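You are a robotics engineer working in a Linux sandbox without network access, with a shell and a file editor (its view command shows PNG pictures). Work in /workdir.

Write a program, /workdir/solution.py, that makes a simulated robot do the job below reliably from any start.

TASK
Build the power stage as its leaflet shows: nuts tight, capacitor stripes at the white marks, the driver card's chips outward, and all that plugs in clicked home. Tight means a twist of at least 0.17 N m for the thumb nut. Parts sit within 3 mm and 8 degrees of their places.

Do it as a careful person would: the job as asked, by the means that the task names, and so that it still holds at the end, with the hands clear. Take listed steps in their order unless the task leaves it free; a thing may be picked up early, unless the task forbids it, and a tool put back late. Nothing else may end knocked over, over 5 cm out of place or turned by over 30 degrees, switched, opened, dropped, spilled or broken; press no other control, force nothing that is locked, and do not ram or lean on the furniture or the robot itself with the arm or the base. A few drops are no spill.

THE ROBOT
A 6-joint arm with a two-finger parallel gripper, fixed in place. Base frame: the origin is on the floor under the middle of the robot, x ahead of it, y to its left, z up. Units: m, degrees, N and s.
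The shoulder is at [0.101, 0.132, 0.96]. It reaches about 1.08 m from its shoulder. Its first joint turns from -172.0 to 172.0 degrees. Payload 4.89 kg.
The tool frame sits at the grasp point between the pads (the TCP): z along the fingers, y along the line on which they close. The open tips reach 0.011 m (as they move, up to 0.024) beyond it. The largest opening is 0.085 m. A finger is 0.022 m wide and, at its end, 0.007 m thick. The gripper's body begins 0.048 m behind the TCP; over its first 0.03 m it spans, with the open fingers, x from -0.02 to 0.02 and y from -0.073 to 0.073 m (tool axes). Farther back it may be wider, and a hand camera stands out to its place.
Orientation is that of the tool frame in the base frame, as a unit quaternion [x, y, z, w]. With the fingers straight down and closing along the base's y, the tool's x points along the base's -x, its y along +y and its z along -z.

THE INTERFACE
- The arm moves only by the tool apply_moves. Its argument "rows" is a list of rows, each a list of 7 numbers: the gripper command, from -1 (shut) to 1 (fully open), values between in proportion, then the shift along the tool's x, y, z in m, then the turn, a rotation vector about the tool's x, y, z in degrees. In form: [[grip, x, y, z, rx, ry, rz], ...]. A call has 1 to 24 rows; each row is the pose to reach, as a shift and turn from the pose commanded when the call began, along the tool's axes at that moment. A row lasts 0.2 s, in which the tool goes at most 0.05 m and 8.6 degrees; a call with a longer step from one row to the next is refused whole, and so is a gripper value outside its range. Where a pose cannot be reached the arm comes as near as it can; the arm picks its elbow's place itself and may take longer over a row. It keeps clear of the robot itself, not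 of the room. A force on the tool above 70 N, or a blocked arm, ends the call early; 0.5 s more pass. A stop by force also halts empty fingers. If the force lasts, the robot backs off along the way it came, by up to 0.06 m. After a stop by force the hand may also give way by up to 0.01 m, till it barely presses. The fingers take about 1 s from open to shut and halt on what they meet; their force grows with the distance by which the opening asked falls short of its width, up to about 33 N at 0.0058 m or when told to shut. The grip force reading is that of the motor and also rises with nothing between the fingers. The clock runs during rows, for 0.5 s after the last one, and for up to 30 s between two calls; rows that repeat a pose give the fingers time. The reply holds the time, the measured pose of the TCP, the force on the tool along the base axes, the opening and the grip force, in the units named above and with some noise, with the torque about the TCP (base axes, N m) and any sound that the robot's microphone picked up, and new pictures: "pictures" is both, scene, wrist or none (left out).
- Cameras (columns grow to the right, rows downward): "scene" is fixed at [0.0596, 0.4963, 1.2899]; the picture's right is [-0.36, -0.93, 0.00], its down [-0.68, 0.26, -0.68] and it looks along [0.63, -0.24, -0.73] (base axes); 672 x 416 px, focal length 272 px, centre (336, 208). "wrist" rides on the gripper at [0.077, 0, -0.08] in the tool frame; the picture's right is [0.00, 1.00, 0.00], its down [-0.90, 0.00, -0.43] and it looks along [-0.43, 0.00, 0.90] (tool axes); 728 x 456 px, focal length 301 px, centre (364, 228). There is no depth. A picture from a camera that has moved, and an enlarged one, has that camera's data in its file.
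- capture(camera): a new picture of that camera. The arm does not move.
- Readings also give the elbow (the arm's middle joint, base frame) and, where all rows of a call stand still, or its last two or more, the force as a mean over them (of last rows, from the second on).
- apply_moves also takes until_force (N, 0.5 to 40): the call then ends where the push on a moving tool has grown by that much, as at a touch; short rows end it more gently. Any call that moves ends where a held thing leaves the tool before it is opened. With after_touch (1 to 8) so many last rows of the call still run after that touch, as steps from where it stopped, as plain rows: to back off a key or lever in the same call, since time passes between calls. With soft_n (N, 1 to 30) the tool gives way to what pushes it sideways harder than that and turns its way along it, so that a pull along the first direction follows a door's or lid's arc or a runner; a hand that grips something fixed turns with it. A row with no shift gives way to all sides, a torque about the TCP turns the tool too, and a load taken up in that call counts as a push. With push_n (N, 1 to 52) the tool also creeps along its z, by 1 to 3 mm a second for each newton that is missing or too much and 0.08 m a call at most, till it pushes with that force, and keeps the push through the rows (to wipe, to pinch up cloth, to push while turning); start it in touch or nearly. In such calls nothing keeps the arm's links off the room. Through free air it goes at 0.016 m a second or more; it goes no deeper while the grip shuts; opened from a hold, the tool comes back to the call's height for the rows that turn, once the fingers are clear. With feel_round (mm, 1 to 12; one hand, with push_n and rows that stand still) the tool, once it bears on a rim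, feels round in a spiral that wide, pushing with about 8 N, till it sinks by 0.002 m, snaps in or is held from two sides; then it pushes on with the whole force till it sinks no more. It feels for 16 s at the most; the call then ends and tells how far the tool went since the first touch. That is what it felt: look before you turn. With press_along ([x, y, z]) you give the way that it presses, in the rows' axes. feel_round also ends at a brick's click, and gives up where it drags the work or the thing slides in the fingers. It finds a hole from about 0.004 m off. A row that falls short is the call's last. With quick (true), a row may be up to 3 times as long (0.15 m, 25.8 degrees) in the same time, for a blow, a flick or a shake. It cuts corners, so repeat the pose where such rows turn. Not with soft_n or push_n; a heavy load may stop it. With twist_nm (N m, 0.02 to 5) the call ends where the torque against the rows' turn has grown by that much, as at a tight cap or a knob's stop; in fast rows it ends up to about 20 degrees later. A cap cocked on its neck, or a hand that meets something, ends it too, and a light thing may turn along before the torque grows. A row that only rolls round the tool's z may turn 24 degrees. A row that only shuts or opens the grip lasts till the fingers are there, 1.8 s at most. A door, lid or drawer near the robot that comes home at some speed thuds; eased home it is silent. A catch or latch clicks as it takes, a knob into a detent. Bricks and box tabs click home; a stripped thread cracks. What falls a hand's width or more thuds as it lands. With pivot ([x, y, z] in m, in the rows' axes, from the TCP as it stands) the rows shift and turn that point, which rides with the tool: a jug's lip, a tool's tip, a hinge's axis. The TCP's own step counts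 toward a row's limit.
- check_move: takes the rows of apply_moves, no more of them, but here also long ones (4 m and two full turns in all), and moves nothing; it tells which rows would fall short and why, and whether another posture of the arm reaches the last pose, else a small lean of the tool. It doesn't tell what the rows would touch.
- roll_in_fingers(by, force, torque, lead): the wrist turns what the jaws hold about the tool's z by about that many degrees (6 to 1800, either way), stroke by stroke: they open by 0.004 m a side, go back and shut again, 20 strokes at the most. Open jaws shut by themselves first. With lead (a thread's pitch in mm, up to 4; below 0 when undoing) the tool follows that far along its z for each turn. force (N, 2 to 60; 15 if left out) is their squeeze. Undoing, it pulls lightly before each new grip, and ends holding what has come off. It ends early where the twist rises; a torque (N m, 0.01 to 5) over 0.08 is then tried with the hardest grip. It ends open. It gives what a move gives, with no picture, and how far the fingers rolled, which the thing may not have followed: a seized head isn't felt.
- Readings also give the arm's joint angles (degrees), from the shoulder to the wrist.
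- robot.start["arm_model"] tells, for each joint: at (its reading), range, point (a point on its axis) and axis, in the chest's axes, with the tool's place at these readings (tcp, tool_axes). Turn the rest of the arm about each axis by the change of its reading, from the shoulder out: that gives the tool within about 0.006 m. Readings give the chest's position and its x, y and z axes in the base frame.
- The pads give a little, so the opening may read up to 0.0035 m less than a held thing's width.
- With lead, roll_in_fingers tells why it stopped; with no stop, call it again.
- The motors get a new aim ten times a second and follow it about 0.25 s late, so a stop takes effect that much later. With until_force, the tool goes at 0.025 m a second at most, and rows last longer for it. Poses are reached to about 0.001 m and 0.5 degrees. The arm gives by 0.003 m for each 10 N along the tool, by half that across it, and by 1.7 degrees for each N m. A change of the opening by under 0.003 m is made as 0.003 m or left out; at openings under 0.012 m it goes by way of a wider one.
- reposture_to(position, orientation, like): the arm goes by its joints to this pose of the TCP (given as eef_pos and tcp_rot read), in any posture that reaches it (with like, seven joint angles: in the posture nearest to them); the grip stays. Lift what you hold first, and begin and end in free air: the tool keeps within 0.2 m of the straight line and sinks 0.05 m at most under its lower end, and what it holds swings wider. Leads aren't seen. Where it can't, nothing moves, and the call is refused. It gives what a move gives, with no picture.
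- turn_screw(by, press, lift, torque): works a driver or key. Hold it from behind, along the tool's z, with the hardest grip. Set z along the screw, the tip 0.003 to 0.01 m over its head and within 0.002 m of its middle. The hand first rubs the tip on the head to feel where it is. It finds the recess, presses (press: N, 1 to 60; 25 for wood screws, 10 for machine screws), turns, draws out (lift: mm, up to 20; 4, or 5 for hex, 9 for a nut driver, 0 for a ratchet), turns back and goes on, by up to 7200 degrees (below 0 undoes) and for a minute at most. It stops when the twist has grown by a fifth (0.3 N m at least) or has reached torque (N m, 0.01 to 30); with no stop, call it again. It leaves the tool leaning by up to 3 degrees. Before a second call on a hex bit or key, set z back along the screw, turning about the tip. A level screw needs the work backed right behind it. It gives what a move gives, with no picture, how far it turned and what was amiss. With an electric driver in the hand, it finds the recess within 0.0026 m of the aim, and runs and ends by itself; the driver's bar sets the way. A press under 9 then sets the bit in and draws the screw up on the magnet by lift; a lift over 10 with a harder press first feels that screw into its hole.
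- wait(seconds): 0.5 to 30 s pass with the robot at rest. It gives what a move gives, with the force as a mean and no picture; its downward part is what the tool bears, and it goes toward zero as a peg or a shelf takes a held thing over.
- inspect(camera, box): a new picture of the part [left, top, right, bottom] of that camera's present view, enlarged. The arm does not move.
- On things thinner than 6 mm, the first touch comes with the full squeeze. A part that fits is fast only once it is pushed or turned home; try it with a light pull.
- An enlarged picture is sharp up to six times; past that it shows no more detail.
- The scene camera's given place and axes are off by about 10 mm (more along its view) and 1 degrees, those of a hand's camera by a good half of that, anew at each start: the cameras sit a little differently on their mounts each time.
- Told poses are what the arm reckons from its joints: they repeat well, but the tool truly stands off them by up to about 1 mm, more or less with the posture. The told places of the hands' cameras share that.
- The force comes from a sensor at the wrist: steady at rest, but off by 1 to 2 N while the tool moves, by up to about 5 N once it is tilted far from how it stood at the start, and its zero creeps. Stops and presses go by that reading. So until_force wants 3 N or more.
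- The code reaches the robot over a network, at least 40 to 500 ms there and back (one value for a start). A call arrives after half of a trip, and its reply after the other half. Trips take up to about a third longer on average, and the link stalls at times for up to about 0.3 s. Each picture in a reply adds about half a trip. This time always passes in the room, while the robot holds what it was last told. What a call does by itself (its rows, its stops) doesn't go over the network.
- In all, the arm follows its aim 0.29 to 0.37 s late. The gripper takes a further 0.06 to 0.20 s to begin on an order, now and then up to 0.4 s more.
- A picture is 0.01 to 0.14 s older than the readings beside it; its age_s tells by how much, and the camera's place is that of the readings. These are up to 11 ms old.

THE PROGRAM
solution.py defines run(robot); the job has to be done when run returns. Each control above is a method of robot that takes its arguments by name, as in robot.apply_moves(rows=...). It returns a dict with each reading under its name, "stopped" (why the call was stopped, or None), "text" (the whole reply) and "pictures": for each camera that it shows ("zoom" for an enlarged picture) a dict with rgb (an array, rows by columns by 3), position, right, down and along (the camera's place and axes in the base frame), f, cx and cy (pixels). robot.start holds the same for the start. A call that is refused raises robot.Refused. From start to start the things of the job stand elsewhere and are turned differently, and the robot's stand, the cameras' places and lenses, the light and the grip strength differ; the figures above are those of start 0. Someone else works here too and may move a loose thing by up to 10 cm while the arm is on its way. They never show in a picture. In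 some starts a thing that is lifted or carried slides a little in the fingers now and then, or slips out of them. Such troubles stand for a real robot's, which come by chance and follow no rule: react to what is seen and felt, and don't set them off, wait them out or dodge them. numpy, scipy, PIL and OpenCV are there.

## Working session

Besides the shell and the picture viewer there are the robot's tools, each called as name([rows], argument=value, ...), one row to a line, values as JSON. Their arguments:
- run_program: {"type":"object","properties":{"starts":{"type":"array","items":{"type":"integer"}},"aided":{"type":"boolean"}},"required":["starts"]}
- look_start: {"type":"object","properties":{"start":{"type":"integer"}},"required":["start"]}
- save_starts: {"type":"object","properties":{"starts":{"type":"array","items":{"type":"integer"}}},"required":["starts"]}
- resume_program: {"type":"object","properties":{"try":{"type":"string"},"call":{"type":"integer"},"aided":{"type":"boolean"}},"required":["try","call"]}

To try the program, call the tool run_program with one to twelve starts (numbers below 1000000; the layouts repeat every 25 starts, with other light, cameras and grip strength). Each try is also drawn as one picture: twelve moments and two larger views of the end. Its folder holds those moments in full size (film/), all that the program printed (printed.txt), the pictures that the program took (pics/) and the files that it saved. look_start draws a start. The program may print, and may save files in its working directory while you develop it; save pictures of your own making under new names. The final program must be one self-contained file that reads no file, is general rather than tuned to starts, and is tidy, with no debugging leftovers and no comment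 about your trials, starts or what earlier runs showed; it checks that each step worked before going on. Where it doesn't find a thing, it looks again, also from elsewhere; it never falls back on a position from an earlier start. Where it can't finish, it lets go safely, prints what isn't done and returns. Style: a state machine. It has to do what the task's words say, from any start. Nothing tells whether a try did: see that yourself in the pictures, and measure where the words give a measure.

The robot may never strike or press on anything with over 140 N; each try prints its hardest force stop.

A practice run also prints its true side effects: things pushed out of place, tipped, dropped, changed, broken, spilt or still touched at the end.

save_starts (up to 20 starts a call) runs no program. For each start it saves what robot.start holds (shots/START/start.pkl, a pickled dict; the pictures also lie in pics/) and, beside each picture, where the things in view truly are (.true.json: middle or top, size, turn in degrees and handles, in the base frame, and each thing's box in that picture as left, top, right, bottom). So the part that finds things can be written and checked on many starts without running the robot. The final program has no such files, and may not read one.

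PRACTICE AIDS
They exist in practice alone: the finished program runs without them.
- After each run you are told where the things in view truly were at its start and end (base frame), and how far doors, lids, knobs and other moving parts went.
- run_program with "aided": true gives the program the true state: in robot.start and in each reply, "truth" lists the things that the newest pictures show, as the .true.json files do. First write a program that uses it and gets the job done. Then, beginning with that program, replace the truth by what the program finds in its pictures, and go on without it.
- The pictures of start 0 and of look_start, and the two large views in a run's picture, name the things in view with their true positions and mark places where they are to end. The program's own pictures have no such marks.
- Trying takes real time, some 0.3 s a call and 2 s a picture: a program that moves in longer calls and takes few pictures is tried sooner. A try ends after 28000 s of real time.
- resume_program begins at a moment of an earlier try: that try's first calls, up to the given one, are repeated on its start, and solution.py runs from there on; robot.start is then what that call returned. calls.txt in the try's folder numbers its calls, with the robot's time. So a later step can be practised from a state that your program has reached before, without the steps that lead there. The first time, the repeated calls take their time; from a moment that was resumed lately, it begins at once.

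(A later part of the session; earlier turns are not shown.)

```bash
cd /workdir && cat src/c_models.py src/d_vision.py
```

```text
# ---------------------------------------------------------------- the kit
# The station frame has its origin on the kitting board under the middle of the chassis,
# x along the chassis from the fan to the transformer, y toward the leaflet and z up.
# Each part's frame has its origin in the middle of its underside.

BOARD_HEIGHT = 750.0
TABLE_TOP, TABLE_EDGE, SINK_TOP, PCB_TOP, STUD_TOP = -10.0, -250.0, 46.0, 18.0, 66.0
PEGS = [(x, -150) for x in (-170, -120, -70, -20)]
STUDS = [(x, y) for x in (-105, -45) for y in (-40, 40)]
RINGS = [(73, y) for y in (48, 0, -48)]


def socket(at, inner, walls, top, colour):
    (x, y), (a, b), (c, d), zs = at, inner, walls, (PCB_TOP, top)
    return [box((x + s * a, x + s * (a + c)), (y - b - d, y + b + d), zs, colour, 0.6) for s in (-1, 1)] + \
           [box((x - a - 1, x + a + 1), (y + s * b, y + s * (b + d)), zs, colour, 0.6) for s in (-1, 1)]


def chassis_shape():
    solids = [box(190, 82, (0, 4), "metal"), box((-145, -5), 56, (4, SINK_TOP), "metal"),
              box((2.3, 186), 78, (16, PCB_TOP), "green")]
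    solids += [lathe([(2.45, SINK_TOP), (2.45, STUD_TOP - 1.5), (1.5, STUD_TOP)], "metal", at, 12) for at in STUDS]
    for y, colour in ((12, "red"), (-12, "blue")):
        solids += [lathe([(7.6, PCB_TOP), (7.6, 74.2), (6.7, 75.2)], colour, (15, y), 6),
                   lathe([(2.4, 75), (2.4, 85), (1.2, 87)], "brass", (15, y), 12)]
    solids += [box((94.1, 101.7), (y - 7.5, y + 7.5), (PCB_TOP, PCB_TOP + 0.7), "white") for _, y in RINGS]
    solids += socket((143, -10), (14.4, 11.4), (3.4, 3.4), 26.3, "white")
    solids += socket((143, -58), (30.5, 1.4), (4.4, 4.4), 28.3, "white")
    for s in (-1, 1):
        solids += [box((143 + s * 28.7, 143 + s * 31.5), (19.5, 72.5), (PCB_TOP, 25), "black", 0.6),
                   box((-181, -149), (s * 30.8, s * 33.7), (4, 38), "metal", 0.6)]
        for t in (-1, 1):
            solids += [box((143 + s * 14.3, 143 + s * 29), (46 + t * 23.7, 46 + t * 26.5), (PCB_TOP, 25), "black", 0.6),
                       box((-165 + t * 13.3, -165 + t * 16), (s * 23, s * 31), (4, 38), "metal", 0.6)]
    rims = [row for at in RINGS for radius in (18, 20.8) for row in circle((*at, 26), radius, 36)]
    return Shape(solids, rims, 3.0)


def bench_shape():
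    solids = [box(430, (-200, 130), (TABLE_TOP, 0), "board"), box(750, (TABLE_EDGE, 450), (-40, TABLE_TOP), "table"),
              box((-60, 60), (104, 122), (0, 0.3), "other"), box((275, 345), (58, 72), (0, 10), "black")]
    solids += [lathe([(2.2, 0), (2.2, 12.5)], "metal", at, 8) for at in PEGS]
    solids += [box((x - 3.5, x + 3.5), (y - 9.5, y + 9.5), (0, 6), "black") for x in (70, 160) for y in (-125, -170)]
    return Shape(solids)


def plate_shape():
    return Shape([box(19, 50, (0, 2), "pink")], circle((0, 40, 2), 3.1) + circle((0, -40, 2), 3.1))


def module_shape():
    solids = [box(17, 47, (0, 5), "metal"), box(16.5, 31, (5, 24), "white", 1.2)]
    for y in (-12, 12):
        solids += [box(8, (y - 6.8, y + 6.8), (24, 27.2), "metal", 0.7),
                   lathe([(2.35, 27), (2.35, 36.2), (1.2, 38.2)], "brass", (0, y), 12)]
    return Shape(solids, circle((0, 40, 5), 3.1) + circle((0, -40, 5), 3.1))


def nut_shape():
    return Shape([lathe([(5.4, 0), (5.4, 30)], "brass"), lathe([(5.05, 40.9), (5.05, 41.2)], "brass"),
                  lathe([(11.3, 30), (12.15, 30.8), (12.15, 40.2), (11.3, 41)], "black")], step=1.5)


def bar_shape(colour):
    return Shape([box(71, 7, (0, 3), "copper")] + [box((x - 12, x + 12), 7, (3, 20.2), colour, 2) for x in (-30, 30)],
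                 sum((circle((x, 0, 3), 3.1) for x in (-60, 0, 60)), []))


def capacitor_shape():
    return Shape([lathe([(16.3, 0), (17.5, 1.2), (17.5, 48.8), (16.3, 50)], "navy"), lathe([(13.55, 49.9), (13.55, 50.2)], "metal"),
                  box((17, 17.7), 4.2, (1.7, 49.5), "white"), box((8.3, 17.3), 4.15, (50, 50.55), "white")])


def relay_shape():
    corners = [(i * (14 - c), j * (11 - c), z) for c, z in ((1.2, 0), (0, 1.2), (0, 30)) for i in (-1, 1) for j in (-1, 1)]
    return Shape([Solid(corners, "orange"), box(10.5, 7.2, (30, 30.35), "orange")], step=1.5)


def transformer_shape():
    return Shape([box(28, 23, (0, 7), "black"), box(27.7, 10, (7, 55), "black", 1), box(18.3, 21, (16.7, 46.3), "yellow", 5)])


def card_shape():
    solids = [box(30, 1, (0, 52), "green")] + [box(xs, (-1, -4), (33, 45.5), "black", 0.7) for xs in ((-26, 0), (8, 24))]
    solids += [box((x - 6.1, x + 6.1), (-1, -4), (15.4, 28.2), colour, 0.8) for x, colour in ((-19, "yellow"), (0, "red"), (19, "yellow"))]
    return Shape(solids)


def fan_shape():
    faces = [pose((0, 0, 30), rot(Y, turn)) for turn in (90, -90)]
    hubs = [lathe([(7, 12.4), (7, 12.6)], "white").moved(T) for T in faces]
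    rims = [np.r_[apply(T, row[:3]), (row[3:].reshape(3, 3) @ T[:3, :3].T).ravel()] for T in faces for row in circle((0, 0, 12.5), 27.2, 40)]
    return Shape([box(12.5, 30, (0, 60), "black"), *hubs], rims)


@dataclass
class Kind:
    shape: Shape
    mark: tuple             # colours by which it is spotted, and the width of that patch
    lookalikes: np.ndarray  # turns about its middle after which it looks much the same


def turns(*pairs):
    """All products of turns about the given axes by the given angles."""
    products = [np.eye(3)]
    for axis, angles in pairs:
        products = [R @ rot(axis, a) for R in products for a in angles]
    return np.array(products)


HALVES, QUARTERS = (0, 180), (0, 90, 180, 270)
KINDS = {
    "transformer": Kind(transformer_shape(), (["yellow"], 30), turns((Y, QUARTERS))),
    "card": Kind(card_shape(), (["green"], 25), turns((Y, QUARTERS), (Z, HALVES))),
    "capacitor": Kind(capacitor_shape(), (["navy"], 35), turns((X, HALVES), (Z, range(0, 360, 30)))),
    "module": Kind(module_shape(), (["white"], 35), turns((Y, QUARTERS))),
    "plate": Kind(plate_shape(), (["pink"], 38), turns((Y, HALVES))),
    "red bar": Kind(bar_shape("red"), (["red"], 18), turns((X, QUARTERS))),
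    "blue bar": Kind(bar_shape("blue"), (["blue"], 18), turns((X, QUARTERS))),
    "fan": Kind(fan_shape(), (["black"], 40), turns((Y, (0, 90)))),
    "relay": Kind(relay_shape(), (["orange"], 28), turns((Z, (0, 90)), (X, (0, 90)), (Y, (0, 90)))),
    "nut": Kind(nut_shape(), (["black", "brass"], 22), turns((X, HALVES))),
}
CHASSIS, BENCH = Body(chassis_shape(), np.eye(4)), Body(bench_shape(), np.eye(4))


class Part(Body):
    """A part of the kit, with the measures of its last fit."""

    def __init__(self, kind, T):
        super().__init__(KINDS[kind].shape, T)
        self.kind = kind
        self.edges = self.colour = self.area = self.score = 0.0
        self.sunk = False

    @property
    def plain(self):
        """Whether the pictures leave no doubt that it is there."""
        return self.edges > 0.45 and self.colour > 0.5 and self.area > 0.4 * self.shape.least_area and not self.sunk


@dataclass(eq=False)
class Seat:
    kind: str
    place: tuple
    lead: float  # how far above its place the part meets what guides it
    part: Part = None


SEATS = [*(Seat("plate", (x, 0, SINK_TOP), 20) for x in (-105, -45)),
         *(Seat("module", (x, 0, SINK_TOP + 2), 18) for x in (-105, -45)),
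         *(Seat("nut", (x, y, SINK_TOP + 7), 13) for x, y in STUDS),
         Seat("red bar", (-45, 12, 75.2), 12), Seat("blue bar", (-45, -12, 75.2), 12),
         *(Seat("capacitor", (x, y, PCB_TOP), 8) for x, y in RINGS),
         Seat("relay", (143, -10, PCB_TOP), 8.3), Seat("transformer", (143, 46, PCB_TOP), 7),
         Seat("card", (143, -58, PCB_TOP), 10.3), Seat("fan", (-165, 0, 4), 34)]


# ---------------------------------------------------------------- pictures

class View:
    """A picture, with the pose T of its camera (x right, y down, z along) and the pose that the robot told."""

    def __init__(self, picture):
        self.rgb, self.f = np.ascontiguousarray(picture["rgb"], np.uint8), picture["f"]
        self.principal = np.array([picture["cx"], picture["cy"]]) - 0.5
        self.size = np.array(self.rgb.shape[1::-1])
        axes = np.column_stack([picture[k] for k in ("right", "down", "along")])
        self.T = self.told = pose(np.array(picture["position"]) * 1000, Rotation.from_matrix(axes).as_matrix())
        self.hand, self.likelihood = [], None

    @property
    def eye(self):
        return self.T[:3, 3]

    def project(self, points):
        """Pixels and depths of points."""
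        seen = (points - self.eye) @ self.T[:3, :3]
        depth = np.maximum(seen[..., 2], 1.0)
        return self.principal + self.f * seen[..., :2] / depth[..., None], depth

    def shows(self, pixels, margin=0):
        return ((pixels >= margin) & (pixels <= self.size - 1 - margin)).all(-1)

    def margin(self, point):
        """How far inside the picture's border a point lies, in mm."""
        pixel, depth = self.project(point)
        return float(min(*pixel, *(self.size - pixel)) * depth / self.f)

    def frames(self, body):
        return self.margin(body.centre) > 0.5 * body.shape.radius

    def rays(self, pixels):
        """The step for each mm of depth behind the pixels."""
        return (pixels - self.principal) / self.f @ self.T[:3, :2].T + self.T[:3, 2]

    def on_level(self, pixels, z):
        rays = self.rays(pixels)
        return self.eye + rays * ((z - self.eye[2]) / np.minimum(rays[..., 2:], -1e-3))

    @cached_property
    def features(self):
        """Brightness and two colour differences, on a log scale."""
        red, green, blue = cv2.split(np.log(cv2.GaussianBlur(self.rgb.astype(np.float32), (0, 0), 0.8) + 25))
        return cv2.merge([(red + green + blue) * 0.27, (red - green) * 1.2, (blue - green) * 1.2])

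    def render(self, bodies):
        """Depth and colour index of the bodies and of the robot's hand, at half the picture's size."""
        columns, rows = self.size // 2
        u = ((2 * np.arange(columns) + 0.5 - self.principal[0]) / self.f).astype(np.float32)
        v = ((2 * np.arange(rows) + 0.5 - self.principal[1]) / self.f).astype(np.float32)
        nearness, colour = np.full((rows, columns), 1e-5, np.float32), np.full((rows, columns), COLOUR_INDEX["other"])
        for body in [*bodies, *self.hand]:
            T = inv(self.T) @ body.T
            for solid in body.shape.solids:
                points, window = apply(T, solid.points), np.s_[:, :]
                if points[:, 2].min() > 1:
                    pixels = (self.principal + self.f * points[:, :2] / points[:, 2:]) / 2
                    (left, top), (right, bottom) = np.clip([pixels.min(0), pixels.max(0) + 2], 0, (columns, rows)).astype(int)
                    window = np.s_[top:bottom, left:right]
                planes = solid.planes @ inv(T)
                front = planes[:, 3] > 0
                if not nearness[window].size or not front.any():
                    continue
                a, b, c = (-planes[:, :3] / (planes[:, 3:] + 1e-9)).T.astype(np.float32)[:, :, None, None]
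                cuts = a * u[window[1]] + (b * v[window[0], None] + c)
                entry = cuts[front].min(0)
                hit = (entry > cuts[~front].max(0)) & (entry > nearness[window])
                nearness[window][hit], colour[window][hit] = entry[hit], COLOUR_INDEX[solid.colour]
        return 1 / nearness, colour


def lookup(image, pixels):
    """Values of a half-size image at pixels of the whole picture."""
    column = np.clip((pixels[..., 0] + 0.5) * 0.5, 0, image.shape[1] - 1).astype(np.int32)
    row = np.clip((pixels[..., 1] + 0.5) * 0.5, 0, image.shape[0] - 1).astype(np.int32)
    return image[row, column]


# ---------------------------------------------------------------- fitting by edges

class Outline:
    """The edges of a body that a view should show, to be matched with those of its picture."""

    def __init__(self, view, body, depth=None):
        self.view, self.body = view, body
        rows, owner = body.shape.edges
        toward = apply(inv(body.T), view.eye) - rows[:, :3]
        first, second = (toward * rows[:, 6:9]).sum(1) > 0, (toward * rows[:, 9:]).sum(1) > 0
        crease = ((rows[:, 6:9] * rows[:, 9:]).sum(1) < 0.5) | (owner < 0)
        rows = rows[(first != second) | (first & second & crease)]
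        lifted = apply(body.T, rows[:, :3] + 0.03 * (rows[:, 6:9] + rows[:, 9:]))
        pixels, far = view.project(lifted)
        seen = view.shows(pixels, 4)
        if depth is not None:
            seen &= lookup(depth, pixels) > far - 4
        seen[seen] = ~body.hides(lifted[seen], view.eye)
        self.rows = rows[seen]

    def match(self, reach):
        """For each edge point: its place, the way across the edge, the offset found that way, and a weight."""
        view, T = self.view, self.body.T
        points = apply(T, self.rows[:, :3])
        if not len(points):
            return points, points, np.zeros(0), np.zeros(0)
        pixels, depth = view.project(points)
        along = unit(view.project(points + 0.1 * self.rows[:, 3:6] @ T[:3, :3].T)[0] - pixels)
        across, scale = along[:, ::-1] * (1, -1), depth / view.f
        span = min(int(2.2 * reach / np.median(scale)), 60) + 3
        steps, profile = np.arange(-span, span + 1), 0
        for side in (-1.5, 0, 1.5):
            at = (pixels[:, None] + steps[:, None] * across[:, None] + side * along[:, None]).astype(np.float32)
            profile += cv2.remap(view.features, at, None, cv2.INTER_LINEAR, borderMode=cv2.BORDER_REPLICATE) / 3
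        slope = np.linalg.norm(profile[:, 2:] - profile[:, :-2], axis=2)
        before, here, after = slope[:, :-2], slope[:, 1:-1], slope[:, 2:]
        merit = (here >= after) * (here > before) * np.sqrt(here) * np.exp(-0.5 * (steps[2:-2] * scale[:, None] / reach) ** 2)
        best = np.arange(len(points)), merit.argmax(1)
        bend = np.minimum(before[best] - 2 * here[best] + after[best], -1e-6)
        offset = steps[2:-2][best[1]] + np.clip(0.5 * (before[best] - after[best]) / bend, -0.5, 0.5)
        weight = np.clip((here[best] - 0.03) / 0.12, 0, 1) * (merit[best] > 0)
        way = np.column_stack([across, -((pixels - view.principal) * across).sum(1) / view.f]) @ view.T[:3, :3].T
        return points, way, offset * scale, weight


def jacobian(points, way, centre):
    """How far points move along their ways with a twist about the centre."""
    return np.hstack([way, np.radians(np.cross(points - centre, way))])


def robust_step(A, offset, weight, reach, stiffness, slack=0):
    """The step that best takes up the offsets, against springs that are stretched by slack already."""
    x = np.zeros(A.shape[1])
    for _ in range(4):
        w = weight / (1 + ((offset - A @ x) / (0.5 * reach)) ** 2)
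        x = np.linalg.solve(A.T @ (A * w[:, None]) + stiffness, A.T @ (w * offset) - stiffness @ (slack + 0 * x))
    return x


def fit_edges(body, views, depths=None, reaches=(2, 2, 1.5, 1, 1, 0.6, 0.6, 0.4), prior=None):
    """Moves the body onto its edges in the views; returns the share of the edges that were met.

    A prior is the expected pose with the stiffness that holds the body to it.
    """
    for k, reach in enumerate(reaches):
        if k % 3 == 0:
            outlines = [Outline(view, body, depth) for view, depth in zip(views, depths or [None] * len(views))]
        points, way, offset, weight = map(np.concatenate, zip(*(outline.match(reach) for outline in outlines)))
        if len(points) < 12:
            return 0.0
        centre, stiffness, slack = body.centre, np.diag([0.3] * 3 + [0.03] * 3), 0
        if prior:
            expected, stiffness = prior
            slack = np.r_[centre - apply(expected, body.shape.middle), rotvec(body.T[:3, :3] @ expected[:3, :3].T)]
        step = robust_step(jacobian(points, way, centre), offset, weight, reach, stiffness, slack)
        body.T = pose(centre) @ twist(step) @ pose(-centre) @ body.T
    return float(np.mean(weight * (np.abs(offset) < max(0.45, reaches[-1]))))


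def calibrate(views, station, mount):
    """The station's pose and the correction of the camera's mount, from views that each stand fitted to the chassis."""
    marks = np.array([(x, y, 30) for x in (-150, 180) for y in (-70, 70)])

    def unpack(x):
        return station @ twist(np.r_[x[:3], 0, 0, x[3]]), mount @ twist(x[4:])

    def misfit(x):
        place, correction = unpack(x)
        errors = [(apply(inv(view.told @ correction) @ place, marks) - apply(inv(view.T), marks)) * (1, 1, 0.4) for view in views]
        return np.r_[np.ravel(errors), 0.02 * x[4:], place[2, 3] - BOARD_HEIGHT]

    result = optimize.least_squares(misfit, np.zeros(10), loss="soft_l1", f_scale=0.4)
    return *unpack(result.x), float(np.sqrt(np.mean(result.fun ** 2)))
```

```bash
cd /workdir && cat src/e_find.py src/f_hand.py
```

```text
# ---------------------------------------------------------------- fitting by colour

SHADES = 44


def shade_cells(rgb):
    """Index into a table over all colours, with finer steps in the dark."""
    cell = (np.clip(rgb / 256, 0, 0.999) ** 0.75 * SHADES).astype(int)
    return (cell[..., 0] * SHADES + cell[..., 1]) * SHADES + cell[..., 2]


def colour_table(light):
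    """How likely each cell is for each colour, under a light that scales red, green and blue."""
    rng, table, count = np.random.default_rng(0), [], 20000
    shade, tint = rng.normal(size=(count, 1)), np.exp(rng.normal(0, 0.015, (count, 3)))
    glare, wash = rng.exponential(1, (count, 1)), rng.random((count, 1))
    for *rgb, spread, sheen in COLOURS.values():
        drawn = np.hypot(rgb * tint * np.maximum(1 + spread * shade, 0.1), sheen * glare) * light
        top = drawn.max(1, keepdims=True)
        drawn += (top - drawn) * np.clip((top - 163) / 320, 0, 1) * wash
        drawn = np.minimum(drawn, 203 + 52 * np.tanh(np.maximum(drawn - 203, 0) / 52))
        counts = np.bincount(shade_cells(drawn), minlength=SHADES ** 3).astype(np.float32) / count
        table.append(ndimage.gaussian_filter(counts.reshape((SHADES,) * 3), 0.7).ravel())
    table[COLOUR_INDEX["other"]] = np.mean(table[1:], axis=0)
    return np.column_stack(table) + 1e-7


def lighting(rgb, expected):
    """The light in a picture, judged by the known surfaces in it."""
    ratios = [rgb[expected == COLOUR_INDEX["board"]] / (150, 143, 120), rgb[expected == COLOUR_INDEX["table"]] / (77, 105, 138)]
    if sum(map(len, ratios)) < 1500:
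        ratios.append(rgb[expected == COLOUR_INDEX["metal"]] / (170, 171, 170))
    ratios = np.vstack(ratios) + 0.01
    level = ratios.mean(1)
    plain = np.abs(np.log(ratios / level[:, None])).max(1) < 0.15
    if plain.sum() < 200:
        return np.ones(3)
    return np.median(ratios[plain] / level[plain, None], axis=0) * np.percentile(level[plain], 60)


class Evidence:
    """For each pixel of a view, how much better each colour explains it than the known bodies do."""

    def __init__(self, view, known):
        self.view = view
        self.depth, expected = view.render(known)
        if view.likelihood is None:
            rgb = cv2.resize(view.rgb, expected.shape[::-1], interpolation=cv2.INTER_AREA)
            view.likelihood = colour_table(lighting(rgb, expected))[shade_cells(rgb)]
        prior = cv2.blur(np.eye(len(COLOURS), dtype=np.float32)[expected], (3, 3)) + 0.01
        self.gain = np.clip(np.log(view.likelihood / (prior * view.likelihood).sum(2, keepdims=True)), -3, 3)

    def weigh(self, shape, R, p, count, focus):
        """The evidence for the shape at each of the poses R, p, and the area on which it rests (mm2 at the focus)."""
        view = self.view
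        points, _, colours, _ = shape.skin
        toward = np.einsum("nji,nj->ni", R, view.eye - p) - shape.middle
        area = shape.exposure[(toward @ DIRECTIONS.T).argmax(1), :count] * max(len(points) / count, 1)
        turn = (view.T[:3, :3].T @ R).astype(np.float32)
        seen = (turn @ points[:count].T) + ((p - view.eye) @ view.T[:3, :3]).astype(np.float32)[:, :, None]
        depth = np.maximum(seen[:, 2], 20)
        rows, columns = self.depth.shape
        column, row = [(seen[:, k] / depth * (view.f / 2) + np.float32(view.principal[k] / 2 + 0.25)).astype(np.int32) for k in (0, 1)]
        inside = (column > 0) & (column < columns) & (row > 0) & (row < rows)
        pixel = (row * columns + column) * inside
        area *= inside * (depth < self.depth.ravel()[pixel] + 6) * (np.float32(view.project(focus)[1]) / depth) ** 2
        return (area * self.gain.ravel()[pixel * len(COLOURS) + colours[:count]]).sum(1), area.sum(1)

    def blobs(self, colours, width):
        """Pixels at the middles of patches of these colours, about so many mm wide, the plainest first."""
        strength = np.maximum(self.gain[..., [COLOUR_INDEX[c] for c in colours]].max(2), 0) * (self.depth > 150)
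        size = width * self.view.f / 2 / np.median(self.depth)
        strength = cv2.GaussianBlur(strength, (0, 0), size / 3) - 0.8 * cv2.blur(strength, (int(5 * size),) * 2)
        rows, columns = np.nonzero((strength == ndimage.maximum_filter(strength, int(size) + 2)) & (strength > 0.5))
        return [(strength[r, c], np.array([2 * c + 0.5, 2 * r + 0.5])) for r, c in zip(rows, columns)]


def ground_level(points, wider=0.0):
    """The height of the table, the board or the chassis under the points, with each step taken so much wider."""
    x, y = points[..., 0], points[..., 1]
    level = np.where((np.abs(x) < 430 + wider) & (np.abs(y + 35) < 165 + wider), 0, TABLE_TOP)
    level = np.where((np.abs(x) < 190 + wider) & (np.abs(y) < 82 + wider), np.where(x > 2 - wider, PCB_TOP, 4), level)
    return np.where((np.abs(x + 75) < 70 + wider) & (np.abs(y) < 56 + wider), SINK_TOP, level)


def clearance(shape, R, p, wider=0.0):
    """How far the shape floats over the ground at each of the poses."""
    points = shape.corners[::1 + len(shape.corners) // 40] @ R.transpose(0, 2, 1) + p[:, None]
    return (points[..., 2] - ground_level(points, wider)).min(1)


SIDES = np.array([rot(X, a) for a in QUARTERS] + [rot(Y, a) for a in (90, -90)])


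def label_contrast(T, views):
    """How much paler the middle of a relay's top is than its border; None where no view shows that end."""
    facing = [unit(view.eye - apply(T, 30 * Z)) @ T[:3, 2] for view in views]
    if max(facing) < 0.22:
        return None
    view, along = views[int(np.argmax(facing))], np.linspace(-1, 1, 11)
    inner, outer = [[(9 * a, s * y, 30) for a in along for s in (-1, 1)] + [(s * x, 5.6 * a, 30) for a in along for s in (-1, 1)]
                    for x, y in ((9, 5.6), (11.8, 8.6))]
    shades = cv2.remap(view.features, view.project(apply(T, [inner, outer]))[0].astype(np.float32), None, cv2.INTER_LINEAR)
    return float(np.median((shades[0] - shades[1]) @ (1, -1, 0)))


class Search:
    """Fits one kind of part to the evidence of a few views."""

    def __init__(self, kind, evidence):
        self.kind, self.shape, self.evidence = kind, KINDS[kind].shape, evidence
        self.views, self.depths = [e.view for e in evidence], [e.depth for e in evidence]
        self.rng = np.random.default_rng(0)

    def merit(self, R, p, focus, count=2000):
        evidence, area = np.sum([e.weigh(self.shape, R, p, count, focus) for e in self.evidence], axis=0)
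        lift = clearance(self.shape, R, p)
        return evidence - area * np.minimum(0.03 * np.maximum(lift - 9, 0) + 0.1 * np.maximum(-lift - 2, 0), 0.8), area

    def seeds(self):
        """Places worth a search, each with the view that shows it, the likeliest first."""
        found, seeds = [], []
        for e in self.evidence:
            for strength, pixel in e.blobs(*KINDS[self.kind].mark):
                behind = e.view.eye + e.view.rays(pixel) * lookup(e.depth, pixel)
                place = e.view.on_level(pixel, np.clip(behind[2], TABLE_TOP, 80) + 15)
                astray = not (-500 < place[0] < 560 and -225 < place[1] < 160)
                found.append((strength * (0.2 if astray else 1) + 0.002 * min(e.view.margin(place), 100), place, e.view))
        for _, place, view in sorted(found, key=lambda f: -f[0]):
            if within_bench(place) and all(np.linalg.norm(place - other) > 18 for other, _ in seeds):
                seeds.append((place, view))
        return seeds

    def climb(self, R, centre, focus, schedule, level=False):
        """Improves the best of the poses by ever smaller random steps, or only by slides if level; the best comes first."""
        middle, rng = self.shape.middle, self.rng
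        for keep, children, step, count in schedule:
            R, centre = np.repeat(R[:keep], children, 0), np.repeat(centre[:keep], children, 0)
            size = step * rng.random((len(R), 1)) * (np.arange(len(R))[:, None] % children > 0)
            turn, shift = rng.normal(size=(2, len(R), 3)) * size * (rng.random((2, len(R), 3)) < 0.6)
            if level:
                R = Rotation.from_rotvec(turn * Z * 1.5 / self.shape.radius).as_matrix() @ R
            else:
                R = R @ Rotation.from_rotvec(turn * 1.5 / np.maximum(self.shape.levers, 12)).as_matrix()
            centre = centre + shift * (1, 1, not level)
            merit = self.merit(R, centre - R @ middle, focus, count)[0].reshape(-1, children)
            best = (merit.argmax(1) + np.arange(len(merit)) * children)[np.argsort(-merit.max(1))]
            R, centre = R[best], centre[best]
        return R, centre

    def parts(self, R, centre):
        return [Part(self.kind, pose(c - r @ self.shape.middle, r)) for r, c in zip(R, centre)]

    def scatter(self, R, place):
        """Centres that put the turned shape on the ground where the first view shows the place; the best comes first."""
        rng, shape = self.rng, self.shape
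        marked = shape.skin[0][np.isin(shape.skin[2], [COLOUR_INDEX[c] for c in KINDS[self.kind].mark[0]])]
        anchor = 0.7 * marked[rng.integers(0, len(marked), len(R))] + 0.3 * marked.mean(0)
        p = place + rng.normal(0, 3, (len(R), 3)) - np.einsum("nij,nj->ni", R, anchor)
        ray = unit(place - self.views[0].eye)
        p -= np.clip(clearance(shape, R, p), -45, 45)[:, None] * ray / ray[2]
        p[:, 2] -= clearance(shape, R, p)
        order = np.argsort(-self.merit(R, p, place, 160)[0])
        return R[order], (p + R @ shape.middle)[order]

    def rough(self, place):
        """Parts near the place that suit the colours, lying on each of their sides or askew, the best first."""
        def spin(count, lean):
            angles = np.column_stack([self.rng.uniform(0, 7, count), self.rng.normal(0, lean, count), self.rng.uniform(0, 7, count)])
            return Rotation.from_euler("ZXZ", angles).as_matrix()

        found = [self.climb(*self.scatter(spin(400, 0) @ side, place), place, [(8, 10, 6, 160)] * 2 + [(3, 16, 4, 300)] * 2, True)
                 for side in SIDES]
        askew = self.scatter(spin(1000, 0.25) @ SIDES[self.rng.integers(0, 6, 1000)], place)
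        askew = self.climb(*askew, place, [(24, 10, 6, 160)] * 3 + [(8, 16, 4, 300)] * 2)
        R, centre = (np.concatenate([best[k][:1] for best in found] + [askew[k][:2]]) for k in (0, 1))
        return self.parts(*self.climb(R, centre, place, [(8, 16, 3, 300)] * 2 + [(6, 16, 2, 600)] * 2))

    def grain(self, part):
        """The size of a pixel at the part."""
        return max(view.project(part.centre)[1] / view.f for view in self.views)

    def refine(self, part, reaches=(2.5, 2, 1.5, 1.5, 1, 1, 0.7, 0.5)):
        fit_edges(part, self.views, self.depths, np.maximum(reaches, 0.75 * self.grain(part)))
        return self.rate(part)

    def rate(self, part):
        """Notes on the part the share of its edges that are met and how well its colours agree."""
        grain = self.grain(part)
        part.edges = fit_edges(Body(self.shape, part.T), self.views, self.depths, (max(0.7, 1.1 * grain),))
        merit, area = self.merit(part.T[None, :3, :3], part.T[None, :3, 3], part.centre)
        part.area, part.colour = area[0], merit[0] / max(area[0], 1)
        length = sum(len(Outline(e.view, part, e.depth).rows) for e in self.evidence) * self.shape.step
        part.sunk = clearance(self.shape, part.T[None, :3, :3], part.T[None, :3, 3], -8)[0] < -3 - 5 * grain
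        part.score = merit[0] + (part.edges - 0.4) * 24 * length - 3 * area[0] * part.sunk
        return part

    def best_of(self, parts, *reaches):
        return max((self.refine(part, *reaches) for part in parts), key=lambda part: part.score)

    def polish(self, part):
        """The best fit among the part's pose and those that could be mistaken for it."""
        R, centre = part.T[:3, :3] @ KINDS[self.kind].lookalikes, part.centre
        rivals = self.parts(*self.climb(R, np.tile(centre, (len(R), 1)), centre, [(len(R), 16, 2, 600)] * 3))
        part = self.best_of([part, *rivals[:6]])
        if part.edges < 0.85:
            tipped = [part.T[:3, :3] @ rot(axis, a) for axis in (X, Y, Z) for a in (-20, 20)]
            part = self.best_of([part] + self.parts(tipped, [part.centre] * len(tipped)))
        return self.label_up(part) if self.kind == "relay" else part

    def label_up(self, relay):
        """The relay turned so that its top is the end that bears the label."""
        poses = [relay.T @ pose(15 * Z, rot(Y, quarter)) @ pose(-15 * Z) for quarter in QUARTERS]
        contrasts = [label_contrast(T, self.views) for T in poses]
        plainest = int(np.argmax([contrast or 0 for contrast in contrasts]))
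        if (contrasts[plainest] or 0) > 0.08:
            return self.refine(Part("relay", poses[plainest]))
        return relay if contrasts[0] is None else self.refine(Part("relay", poses[2]))

    def find(self, place):
        """The part near the place, or None."""
        parts = self.rough(place)
        if self.merit(parts[0].T[None, :3, :3], parts[0].T[None, :3, 3], place)[0][0] <= 0:
            return None
        part = self.best_of(parts, (3, 3, 2, 1.5, 1, 1))
        if part.edges < 0.25 or part.colour < 0.1:
            return None
        part = self.polish(part)
        return part if part.plain and within_bench(part.centre) else None


def within_bench(place):
    return abs(place[0]) < 680 and TABLE_EDGE + 6 < place[1] < (150 if abs(place[0]) < 240 else 300)


class Stock:
    """The parts that lie loose and those that are mounted, as the pictures last showed them."""

    def __init__(self):
        self.loose, self.mounted = [], []

    def bodies(self, without=None):
        return [body for body in (BENCH, CHASSIS, *self.mounted, *self.loose) if body is not without]

    def room(self, without=None):
        return Room(self.bodies(without))

    def missing(self, kind):
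        return sum(seat.kind == kind for seat in SEATS) - sum(part.kind == kind for part in self.loose + self.mounted)

    def search(self, kind, views, without=None):
        return Search(kind, [Evidence(view, self.bodies(without)) for view in views])

    def confirm(self, part, views):
        """Fits a loose part anew where the views show it, and strikes it off if it is no longer there."""
        views = [view for view in views if view.frames(part)]
        if not views:
            return
        fresh = self.search(part.kind, views, part).refine(Part(part.kind, part.T), (3, 3, 2, 1.5, 1, 1, 0.7, 0.5))
        if not fresh.plain and fresh.area > 0.5 * len(views) * part.shape.least_area:
            self.loose.remove(part)
        elif fresh.plain and (len(views) > 1 or np.linalg.norm(fresh.centre - part.centre) > 3):
            part.T = fresh.T

    def seek(self, kind, views):
        """Looks for those parts of a kind that are not accounted for."""
        search, failures = self.search(kind, views), 0
        for place, view in search.seeds():
            if any(part.distance(place[None])[0] < 4 for part in self.loose if part.kind == kind):
                continue
            showing = sorted(search.evidence, key=lambda e: (e.view is not view, -e.view.margin(place)))
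            part = Search(kind, showing[:1] + [e for e in showing[1:3] if e.view.margin(place) > -10]).find(place)
            if part and all(other.distance(part.centre[None])[0] > 1 for other in self.loose + self.mounted):
                self.loose.append(part)
                search = self.search(kind, views)
            else:
                failures += 1
            if self.missing(kind) <= 0 or failures > 7:
                return

    def update(self, views, fresh=None):
        for part in [part for part in self.loose if part is not fresh]:
            self.confirm(part, views)
        for kind in KINDS:
            if self.missing(kind) > 0:
                self.seek(kind, views)


# ---------------------------------------------------------------- the hand and its room

OPEN = 85.2


def tip_reach(opening):
    """How far the fingertips reach beyond the TCP."""
    return float(np.sqrt(57 ** 2 - (opening / 2 - 6.5) ** 2) - 33)


@lru_cache(512)
def hand_boxes(opening):
    """Low and high corners of boxes round the hand's +y half: pad, finger, four links, palm, body, camera, wrist."""
    tip, y = tip_reach(opening), opening / 2
    crank = np.radians(32.5) - np.arcsin((y - 6.5) / 57)
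    joints = np.linspace((y + 25.6, tip - 51), (30.6 + 31.7 * np.cos(crank), -83.5 + 31.7 * np.sin(crank)), 5)
    links = [[(-13, y, back), (13, max(wide, y + 25.6) + 8.5, front)] for wide, back, front in
             ((joints[1, 0], joints[1, 1], tip - 40), (joints[2, 0], joints[2, 1], joints[1, 1]), (joints[4, 0], -96, joints[2, 1]))]
    return np.array([[(-11, y, tip - 39), (11, y + 7, tip)], [(-8, y, tip - 39), (8, y + 13, tip - 5)],
                     [(-20, y, -48), (20, y + 14, tip - 38)], *links, [(-20, -1, -78), (20, 42, -48)],
                     [(-38, -1, -150), (38, 46, -78)], [(20, -1, -118), (94, 30, -68)], [(-44, -1, -285), (44, 44, -150)]])


@lru_cache(512)
def hand_corners(opening):
    shares = np.array([(i, j, k) for i in (0, 1) for j in (0, 1) for k in (0, 0.5, 1)])
    half = np.vstack([low + shares * (high - low) for low, high in hand_boxes(opening)])
    return np.vstack([half, half * (1, -1, 1)])


@lru_cache(128)
def fingers_shape(opening):
    return Shape([box((low[0] - 1, high[0] + 1), (side * low[1], side * (high[1] + 2)), (low[2], high[2]), "black")
                  for low, high in hand_boxes(opening)[:7] for side in (-1, 1)])


def hand_distance(points, opening):
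    """The least distance of points in the tool frame from each box of the hand."""
    points = np.column_stack([points[:, 0], np.abs(points[:, 1]), points[:, 2]])
    boxes = hand_boxes(opening)[:, :, None]
    outside = np.maximum(np.maximum(boxes[:, 0] - points, points - boxes[:, 1]), 0)
    return np.sqrt(np.einsum("bpk,bpk->bp", outside, outside).min(1, initial=1e6))


def skyline(points):
    """The height to stay above: the ground, the leaflet, and the strips beside and behind the board where cloths lie."""
    x, y = points[..., 0], points[..., 1]
    leaflet = np.where((np.abs(x) < 255) & (y > 143), np.minimum(2.2 * (y - 143), 340), TABLE_TOP)
    cloths = np.where(y > 200, np.where(x < 0, 110, 40), np.where(x < -512, 45, TABLE_TOP))
    return np.maximum(ground_level(points), np.maximum(leaflet, cloths))


class Room:
    """The things that the hand, and what it carries, must keep clear of."""

    def __init__(self, bodies):
        points = np.vstack([apply(body.T, body.shape.cloud) for body in bodies])
        self.points = points[points[:, 2] > ground_level(points) + 0.5]
        rim = [(x, y, 0) for x in range(-430, 431, 4) for y in (-200, 130)] + [(x, y, 0) for x in (-430, 430) for y in range(-200, 131, 4)]
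        edges = CHASSIS.shape.edges[0][:, :3]
        self.points = np.vstack([self.points, rim, edges[edges[:, 2] > 1]])

    def near(self, corners, margin):
        return self.points[((self.points > corners.min(0) - margin) & (self.points < corners.max(0) + margin)).all(1)]

    def hand_clearance(self, T, opening, most=10):
        corners = apply(T, hand_corners(opening))
        above = (corners[:, 2] - skyline(corners)).min()
        if above <= 0:
            return above
        low = corners[corners[:, 2] < 180]
        points = self.near(low, most + 30) if len(low) else self.points[:0]
        return min(above, most, hand_distance(apply(inv(T), points), opening).min())

    def body_clearance(self, body, most=10, standing=False):
        corners = apply(body.T, body.shape.corners)
        points = self.near(corners, most)
        above = most if standing else (corners[:, 2] - skyline(corners)).min()
        return min(above, body.distance(points).min(initial=most))
```

```bash
cd /workdir && cat src/g_arm.py src/h_eyes.py src/i_plan.py
```

```text
# ---------------------------------------------------------------- the arm

class Trouble(Exception):
    """A step did not work."""


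def line(A, B, step=45.0):
    """Poses on the straight way from A to B, without A."""
    far, turn = gap(A, B)
    count = int(np.ceil(max(far / step, turn / 7.5, 1e-6)))
    return [blend(A, B, (k + 1) / count) for k in range(count)]


def backed(T, by):
    """The tool pose so far back along its fingers."""
    return shifted(T, -by * T[:3, 2])


class Arm:
    """The robot, driven in the station frame."""

    def __init__(self, robot):
        self.robot, self.reply, self.kinematics = robot, robot.start, Kinematics(robot.start)
        self.station, self.mount = np.eye(4), np.eye(4)
        self.camera = inv(self.tool) @ View(robot.start["pictures"]["wrist"]).told
        self.asked, self.heard = OPEN, ""

    @property
    def tool(self):
        told = pose(np.array(self.reply["eef_pos"]) * 1000, Rotation.from_quat(self.reply["tcp_rot"]).as_matrix())
        return inv(self.station) @ told

    @property
    def opening(self):
        return float(np.clip(round(self.reply["grip_width"] * 1000), 0, OPEN))

    @property
    def force(self):
        return self.station[:3, :3].T @ self.reply["contact_force"]

    def outward(self, place):
        """The level direction from the robot to the place."""
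        return unit((place - apply(inv(self.station), self.kinematics.origin)) * (1, 1, 0))

    def joints(self, T, spare=1.0):
        """The joint angles for a tool pose; None where the arm would be at its limits or the wrist among things."""
        solved = self.kinematics.solve(self.station @ T)
        if solved is None:
            return None
        q, wrist = solved[0], apply(inv(self.station), solved[1][1:]) + (0, 55, -55)
        margins = np.array([3, 3, 14, 3, 3, 5]) * spare
        limits = self.kinematics.limits
        if (q < limits[:, 0] + margins).any() or (q > limits[:, 1] - margins).any() or abs(q[4] - 90) > 72 - 6 * spare:
            return None
        return q if (wrist[:, 2] > skyline(wrist)).all() else None

    def note(self, reply):
        self.reply = reply
        self.heard += str(reply.get("sound") or "")

    def run(self, poses, **options):
        """Goes through the poses; returns why the robot stopped early, or None."""
        start, grip = self.tool, float(np.clip(2 * self.asked / OPEN - 1, -1, 1))
        for first in range(0, len(poses), 24):
            steps = [inv(start) @ T for T in poses[first:first + 24]]
            rows = [[grip, *(step[:3, 3] / 1000).tolist(), *rotvec(step[:3, :3]).tolist()] for step in steps]
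            self.note(self.robot.apply_moves(rows=rows, **options))
            if self.reply["stopped"]:
                return self.reply["stopped"]
            start = start @ steps[-1]
        return None

    def follow(self, poses):
        stopped = self.run(poses)
        if stopped:
            raise Trouble(f"the arm was stopped: {stopped}")

    def move(self, T, step=20.0):
        self.follow(line(self.tool, T, step))

    def settle(self, T, tries=3):
        """Comes down onto the pose, again if need be, so that the joints lag as they will in a descent from there."""
        for _ in range(tries):
            above = shifted(T, 6 * Z)
            self.follow(line(self.tool, above, 12) + [above, shifted(T, 3 * Z), T, T])
            far, turn = gap(self.tool, T)
            if far < 0.3 and turn < 0.3:
                break

    def feel(self, T, force, step=4.0):
        """Moves toward the pose until the push has grown by the force; tells whether something was met."""
        return bool(self.run(line(self.tool, T, step), until_force=force))

    def grip(self, opening):
        self.asked = opening
        self.run([self.tool] * 3)

    def leg(self, A, B, curved):
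        """Poses from A to B, turning by the joints and on a straight line unless curved; None if out of reach."""
        ends = [self.kinematics.solve(self.station @ T) for T in (A, B)]
        if None in ends:
            return None
        first, last = ends[0][0], ends[1][0]
        count = int(max(gap(A, B)[0] / 45, gap(A, B)[1] / 8)) + 1
        while True:
            shares = np.arange(1, count + 1) / count
            poses = [inv(self.station) @ self.kinematics.forward(first + (last - first) * s) for s in shares]
            if not curved:
                poses = [pose(A[:3, 3] + (B[:3, 3] - A[:3, 3]) * s, T[:3, :3]) for s, T in zip(shares, poses)]
            far, turn = np.max([gap(*pair) for pair in zip([A] + poses, poses)], axis=0)
            if far < 47 and turn < 8.2:
                return poses if all(self.joints(T, 0.3) is not None for T in poses) else None
            count = int(count * max(far / 46, turn / 8.1)) + 1

    def raised(self, T, height):
        """The pose lifted to the height, and drawn in toward the robot as far as its reach demands."""
        lifted = shifted(T, Z * max(height - T[2, 3], 0))
        for inward in range(0, 121, 15):
            drawn = shifted(lifted, -inward * self.outward(T[:3, 3]))
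            if self.joints(drawn, 0.6) is not None:
                return drawn
        return lifted

    def route(self, goal, room, held=None):
        """The lowest clear way to the goal: up, across and down. Held is a body in the tool frame."""
        def clear(T):
            return room.hand_clearance(T, self.opening, 20) >= 20 and \
                (held is None or room.body_clearance(Body(held.shape, T @ held.T), 15) >= 15)

        start = self.tool
        for height in (0, 70, 100, 130, 160, 200, 250, 320):
            A, B = self.raised(start, height), self.raised(goal, height)
            for curved in (False, True) if clear(B) else ():
                across = self.leg(A, B, curved)
                if across and (clear(A) or height > 150) and all(map(clear, across[::-1])):
                    up = line(start, A, 35) + [A] if gap(start, A)[0] > 0.1 else []
                    return up + across + [B] + (line(B, goal, 30) if gap(B, goal)[0] > 0.1 else [])
        raise Trouble("no clear way for the arm")

    def travel(self, goal, room, held=None):
        self.follow(self.route(goal, room, held))

    def aim(self, target, toward, slant, distance, row):
        """The tool pose from which the target shows in that row of the picture, seen looking in a level direction."""
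        along = toward * np.sin(np.radians(slant)) - Z * np.cos(np.radians(slant))
        view = pose(target - distance * along, frame(toward + Z * np.tan(np.radians(slant)), along))
        return view @ pose(R=rot(X, -np.degrees(np.arctan((228 - row) / 301)))) @ inv(self.camera @ self.mount)

    def picture(self, zoom, row, column=364):
        half = np.array([364, 228]) / zoom
        corners = np.round([column - half[0], row - half[1], column + half[0], row + half[1]]).astype(int)
        view = View(self.robot.inspect(camera="wrist", box=corners.tolist())["pictures"]["zoom"])
        view.T = inv(self.station) @ view.told @ self.mount
        view.hand = [Body(fingers_shape(self.opening), self.tool)]
        return view


# ---------------------------------------------------------------- finding the chassis

PCB_MIDDLE = np.array([94.0, 0, PCB_TOP])


def green_patches(view, level, purity):
    """Rectangles (middle, heading of the long side) of green that could be the circuit board, the likeliest first."""
    red, green, blue = cv2.split(cv2.blur(view.rgb.astype(np.float32), (2, 2)))
    mask = ((green > red + purity * (0.3 * red + 5)) & (green > blue + purity * (0.12 * blue + 3))).astype(np.uint8)
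    size = max(3, int(view.f / 50))
    count, labels, stats, _ = cv2.connectedComponentsWithStats(cv2.morphologyEx(mask, cv2.MORPH_CLOSE, np.ones((size, size))))
    found = []
    for label in np.flatnonzero(stats[1:, cv2.CC_STAT_AREA] > 60) + 1:
        points = view.on_level(np.argwhere(labels == label)[:, ::-1], level)
        middle, sides, turn = cv2.minAreaRect(points[:, :2].astype(np.float32))
        misfit = np.abs(np.log((np.sort(sides) + 1) / (156, 184))).sum()
        if misfit < 1.2 and 400 < np.hypot(*middle) < 1200:
            found.append((misfit, np.array([*middle, level]), turn + 90 * (sides[0] < sides[1])))
    return [patch[1:] for patch in sorted(found, key=lambda patch: patch[0])]


def likely_boards(view):
    return [patch for purity in (1, 0.4) for patch in green_patches(view, BOARD_HEIGHT + PCB_TOP, purity)[:2]]


def station_at(middle, turn):
    return pose(middle, rot(Z, turn)) @ pose(-PCB_MIDDLE)


def chassis_in(view, guess=None):
    """The chassis' pose in the base frame as one view shows it, or None. The view is left standing in the station frame."""
    view.T, view.hand = view.told, []
    guesses = [] if guess is None else [guess]
    for middle, turn in likely_boards(view):
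        guesses += [station_at(middle, turn + quarter) for quarter in (0, 180, 90, 270)]
    best = (0.38, None)
    for shift in ((0, 0, 0), (12, 0, 0), (-12, 0, 0), (0, 12, 0), (0, -12, 0)):
        for T in guesses:
            body = Body(CHASSIS.shape, T @ pose(shift))
            if fit_edges(body, [view], reaches=(12, 10, 8, 6, 6, 4, 3, 2, 2)) > 0.5:
                best = max(best, (fit_edges(body, [view]), body.T), key=lambda pair: pair[0])
            if best[0] > 0.45:
                break
        if best[1] is not None:
            view.T = inv(best[1]) @ view.told
            return best[1]
    return None


# ---------------------------------------------------------------- planning a move

@dataclass(eq=False)
class Hold:
    """Two opposite faces of a part for the pads."""
    axis: np.ndarray  # the line on which the fingers close
    centre: tuple
    width: float
    bites: tuple      # how far the fingertips may reach past the centre, the best first
    cost: float = 0.0


def round_holds(centre, width, bites, cost=0.0):
    return [Hold(rot(Z, turn) @ X, centre, width, bites, cost) for turn in range(0, 180, 10)]


BAR_HOLDS = [hold for x in (-30, 30) for hold in (Hold(X, (x, 0, 12), 24, (6.5, 3)), Hold(X, (x, 0, 16), 24, (2, 0, -2), 12),
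                                                  Hold(Y, (x, 0, 12), 14, (6.5, 3), 25))]
HOLDS = {
    "plate": [Hold(X, (0, y, 1), 38, (4,), abs(y)) for y in (0, -12, 12, -24, 24)],
    "module": [Hold(X, (0, 0, 15), 33, (8, 4)), Hold(Y, (0, 0, 17), 62, (8, 4), 15)],
    "nut": round_holds((0, 0, 35.5), 24.3, (7, 4, 2)),
    "red bar": BAR_HOLDS,
    "blue bar": BAR_HOLDS,
    "capacitor": round_holds((0, 0, 36), 35, (8, 4)) + round_holds((0, 0, 22), 35, (8, 4), 12),
    "relay": [Hold(X, (0, 0, 20), 28, (7, 4, 1.5)), Hold(Y, (0, 0, 20), 22, (7, 4, 1.5), 4), Hold(Z, (0, 0, 15), 30, (6, 2), 4)],
    "transformer": [Hold(X, (0, 0, 40), 55.4, (10, 5)), Hold(X, (0, 0, 24), 55.4, (8, 4), 12), Hold(Y, (0, 0, 32), 42, (8, 4), 15)],
    "card": [Hold(Y, (0, -1.5, 41), 5, (7, 3)), Hold(X, (0, 0, 38), 60, (6,), 60)],
    "fan": [Hold(Y, (0, 0, 44), 60, (8, 4)), Hold(X, (0, 0, 50), 25, (5,), 5), Hold(Z, (0, 0, 30), 60, (8, 4), 5)],
}

# The turns about its middle after which a part does its duty just as well.
SAME = {kind: turns((Z, HALVES)) for kind in KINDS} | {
    "plate": turns((Z, HALVES), (Y, HALVES)), "nut": turns((Z, range(0, 360, 15))), "capacitor": turns(), "card": turns()}


@dataclass(eq=False)
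class Grip:
    hold: Hold
    T: np.ndarray  # the tool in the part's frame
    cost: float


@lru_cache
def grips_for(kind):
    grips = []
    for hold in HOLDS[kind]:
        first = X if hold.axis[2] else -Z
        for turn in HALVES if kind == "plate" else range(0, 360, 10):
            along = rot(hold.axis, turn) @ first
            grips += [Grip(hold, pose(hold.centre + (bite - tip_reach(hold.width)) * along, frame(side * hold.axis, along)), hold.cost + 8 * rank)
                      for rank, bite in enumerate(hold.bites) for side in (1, -1)]
    return grips


def slant(T):
    """How far the fingers are from pointing straight down."""
    return float(np.degrees(np.arccos(np.clip(-T[2, 2], -1, 1))))


@dataclass
class Move:
    """Takes a part with a grip, from an opening of the fingers, and brings it to a pose."""
    grip: Grip
    opening: float
    goal: np.ndarray
    seated: bool
    cost: float


class Planner:
    """Finds a move that mounts a part, or else one that sets it down in a handier way."""
    APPROACH, RELEASE = 45.0, 6.0

    def __init__(self, arm, stock, part, seat, failed):
        self.arm, self.part, self.seat, self.failed = arm, part, seat, failed
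        self.room, self.same = stock.room(part), [pose(part.shape.middle, R) @ pose(-part.shape.middle) for R in SAME[part.kind]]
        self.taken = {}

    def reachable(self, T):
        return all(self.arm.joints(at) is not None for at in (T, backed(T, self.APPROACH), shifted(T, 30 * Z)))

    def way_in(self, T, opening, least):
        """The hand's clearance on its straight way to the pose."""
        clearance = 10.0
        for back in (0, 10, 25, self.APPROACH):
            clearance = min(clearance, self.room.hand_clearance(backed(T, back), opening))
            if clearance < least:
                break
        return clearance

    def take(self, grip, P):
        """The cost and the opening for taking the part at the pose P with the grip, or None."""
        T, width, best = P @ grip.T, grip.hold.width, None
        if not self.reachable(T):
            return None
        closed = self.room.hand_clearance(T, width)
        own = apply(inv(grip.T), self.part.shape.cloud)
        if closed < 0.8 or hand_distance(own, width)[2:].min() < 2:
            return None
        for spare, cost in ((14, 0), (8, 10)):
            opening = min(width + spare, OPEN)
            clearance = min(self.way_in(T, opening, 0.8), hand_distance(own, opening).min())
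            if clearance >= 0.8:
                option = (cost + 8 * max(4 - clearance, 0) + 6 * max(2.5 - closed, 0), opening)
                best = min(best or option, option)
                if clearance > 3:
                    break
        return best

    def leave(self, grip, goal):
        """The cost of letting go of the part at the goal, or None."""
        T = shifted(goal @ grip.T, 3.5 * Z * (self.part.kind == "plate"))
        if not self.reachable(T):
            return None
        clearance = self.way_in(T, grip.hold.width + self.RELEASE, 0.4)
        return 6 * max(3 - clearance, 0) if clearance >= 0.4 else None

    def cheapest(self, P, options, seated):
        """The best of the options (least cost, grip, possible goals) for the part at the pose P."""
        best = None
        for least, grip, goals in sorted(options, key=lambda option: option[0]):
            if best and least >= best.cost:
                break
            key = (grip, P.tobytes())
            if key not in self.taken:
                self.taken[key] = self.take(grip, P)
            if self.taken[key] is None or (best and least + self.taken[key][0] >= best.cost):
                continue
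            for extra, goal in goals(grip):
                cost = least + self.taken[key][0] + extra
                if best and cost >= best.cost:
                    break
                leaving = self.leave(grip, goal)
                if leaving is not None and (not best or cost + leaving < best.cost):
                    best = Move(grip, self.taken[key][1], goal, seated, cost + leaving)
        return best

    def candidates(self, P):
        """The grips that come from above, with what each costs for the part at the pose P."""
        for grip in grips_for(self.part.kind):
            R = P[:3, :3] @ grip.T[:3, :3]
            if R[2, 2] < -0.45:
                shunned = sum(gap(P @ grip.T, T)[0] < 12 and gap(P @ grip.T, T)[1] < 20 for T in self.failed)
                yield grip, grip.cost + slant(R) ** 2 / 90 + 60 * abs(R[2, 1]) + 30 * shunned

    def mounting(self, P, steepest):
        """A move from the pose P to the seat, with the fingers no more than so far from upright there."""
        def goals(grip):
            poses = [pose(self.seat.place) @ S for S in self.same if slant(S @ grip.T) <= steepest]
            return sorted(((self.awkward(goal @ grip.T), goal) for goal in poses), key=lambda pair: pair[0])

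        slants = lambda grip: min(slant(S @ grip.T) for S in (self.same[:1] if self.part.kind == "nut" else self.same))
        return self.cheapest(P, [(cost + 0.8 * slants(grip), grip, goals) for grip, cost in self.candidates(P) if slants(grip) <= steepest], True)

    def awkward(self, T):
        """A cost for having the camera on the far side of the hand."""
        return 3 * (1 + T[:3, 0] @ self.arm.outward(T[:3, 3]))

    @cached_property
    def spots(self):
        """Free places on the board, with a cost for being cramped, far from the part or far from the robot."""
        grid = np.array([(x, y, 0.0) for x in range(-390, 391, 15) for y in range(-165, 96, 15)])
        things = self.room.points[self.room.points[:, 2] > 0.5]
        space = cKDTree(things[:, :2]).query(grid[:, :2])[0] - np.linalg.norm(self.part.shape.corners[:, :2], axis=1).max()
        reach = np.linalg.norm((apply(self.arm.station, grid) - self.arm.kinematics.origin)[:, :2], axis=1)
        cost = 0.8 * np.maximum(35 - space, 0) + 0.04 * np.linalg.norm(grid - self.part.centre, axis=1) + 0.2 * np.maximum(reach - 790, 0)
        spots = []
        for k in np.argsort(cost):
            if space[k] > 6 and ground_level(grid[k]) == 0 and all(np.linalg.norm(grid[k] - spot) > 40 for _, spot in spots):
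                spots.append((cost[k], grid[k]))
        return spots[:10]

    def resting(self, grip, down):
        """Poses on the free places with this direction of the part down, each with its cost, the cheapest first."""
        R = frame(grip.hold.axis, -down).T
        corners = self.part.shape.corners @ R.T
        under = np.r_[(R @ self.part.shape.middle)[:2], corners[:, 2].min()]
        poses = [(cost, pose(spot, rot(Z, turn)) @ pose(-under, R)) for cost, spot in self.spots for turn in range(0, 360, 20)]
        return sorted(((cost + self.awkward(goal @ grip.T), goal) for cost, goal in poses), key=lambda pair: pair[0])

    def setting(self, P, downs, handy=lambda goal: True):
        """A move from the pose P to a free place, with one of the grip's downs(grip) directions down."""
        options = []
        for grip, cost in self.candidates(P):
            for down in downs(grip):
                lean = angle(grip.T[:3, 2], down)
                if lean < 76 and abs(down @ grip.hold.axis) < 0.1 and (lean < 35 or grip.T[:3, 0] @ down < 0):
                    goals = lambda grip, down=down: (pair for pair in self.resting(grip, down) if handy(pair[1]))
                    options.append((cost + lean ** 2 / 160, grip, goals))
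        return self.cheapest(P, options, False)

    def plan(self):
        """The move to make, or None. Without a seat, the part is only to be put out of the way."""
        kind, P = self.part.kind, self.part.T
        leaning = angle(P[:3, 2], Z) > 35
        stands = kind not in ("nut", "card")
        upright = lambda grip: [-Z]
        sideways = lambda grip: [s * side for s in (1, -1) for side in ([X, Y] if grip.hold.axis[2] else [np.cross(grip.hold.axis, Z)])]
        facing = lambda goal: 0.3 < -goal[:3, 2] @ self.arm.outward(goal[:3, 3]) < 0.9
        move = None
        if self.seat and not (stands and leaning):
            move = self.mounting(P, 31 if stands else 61)
        if stands:
            move = move or self.setting(P, upright)
        return move or self.setting(P, sideways, facing)
```

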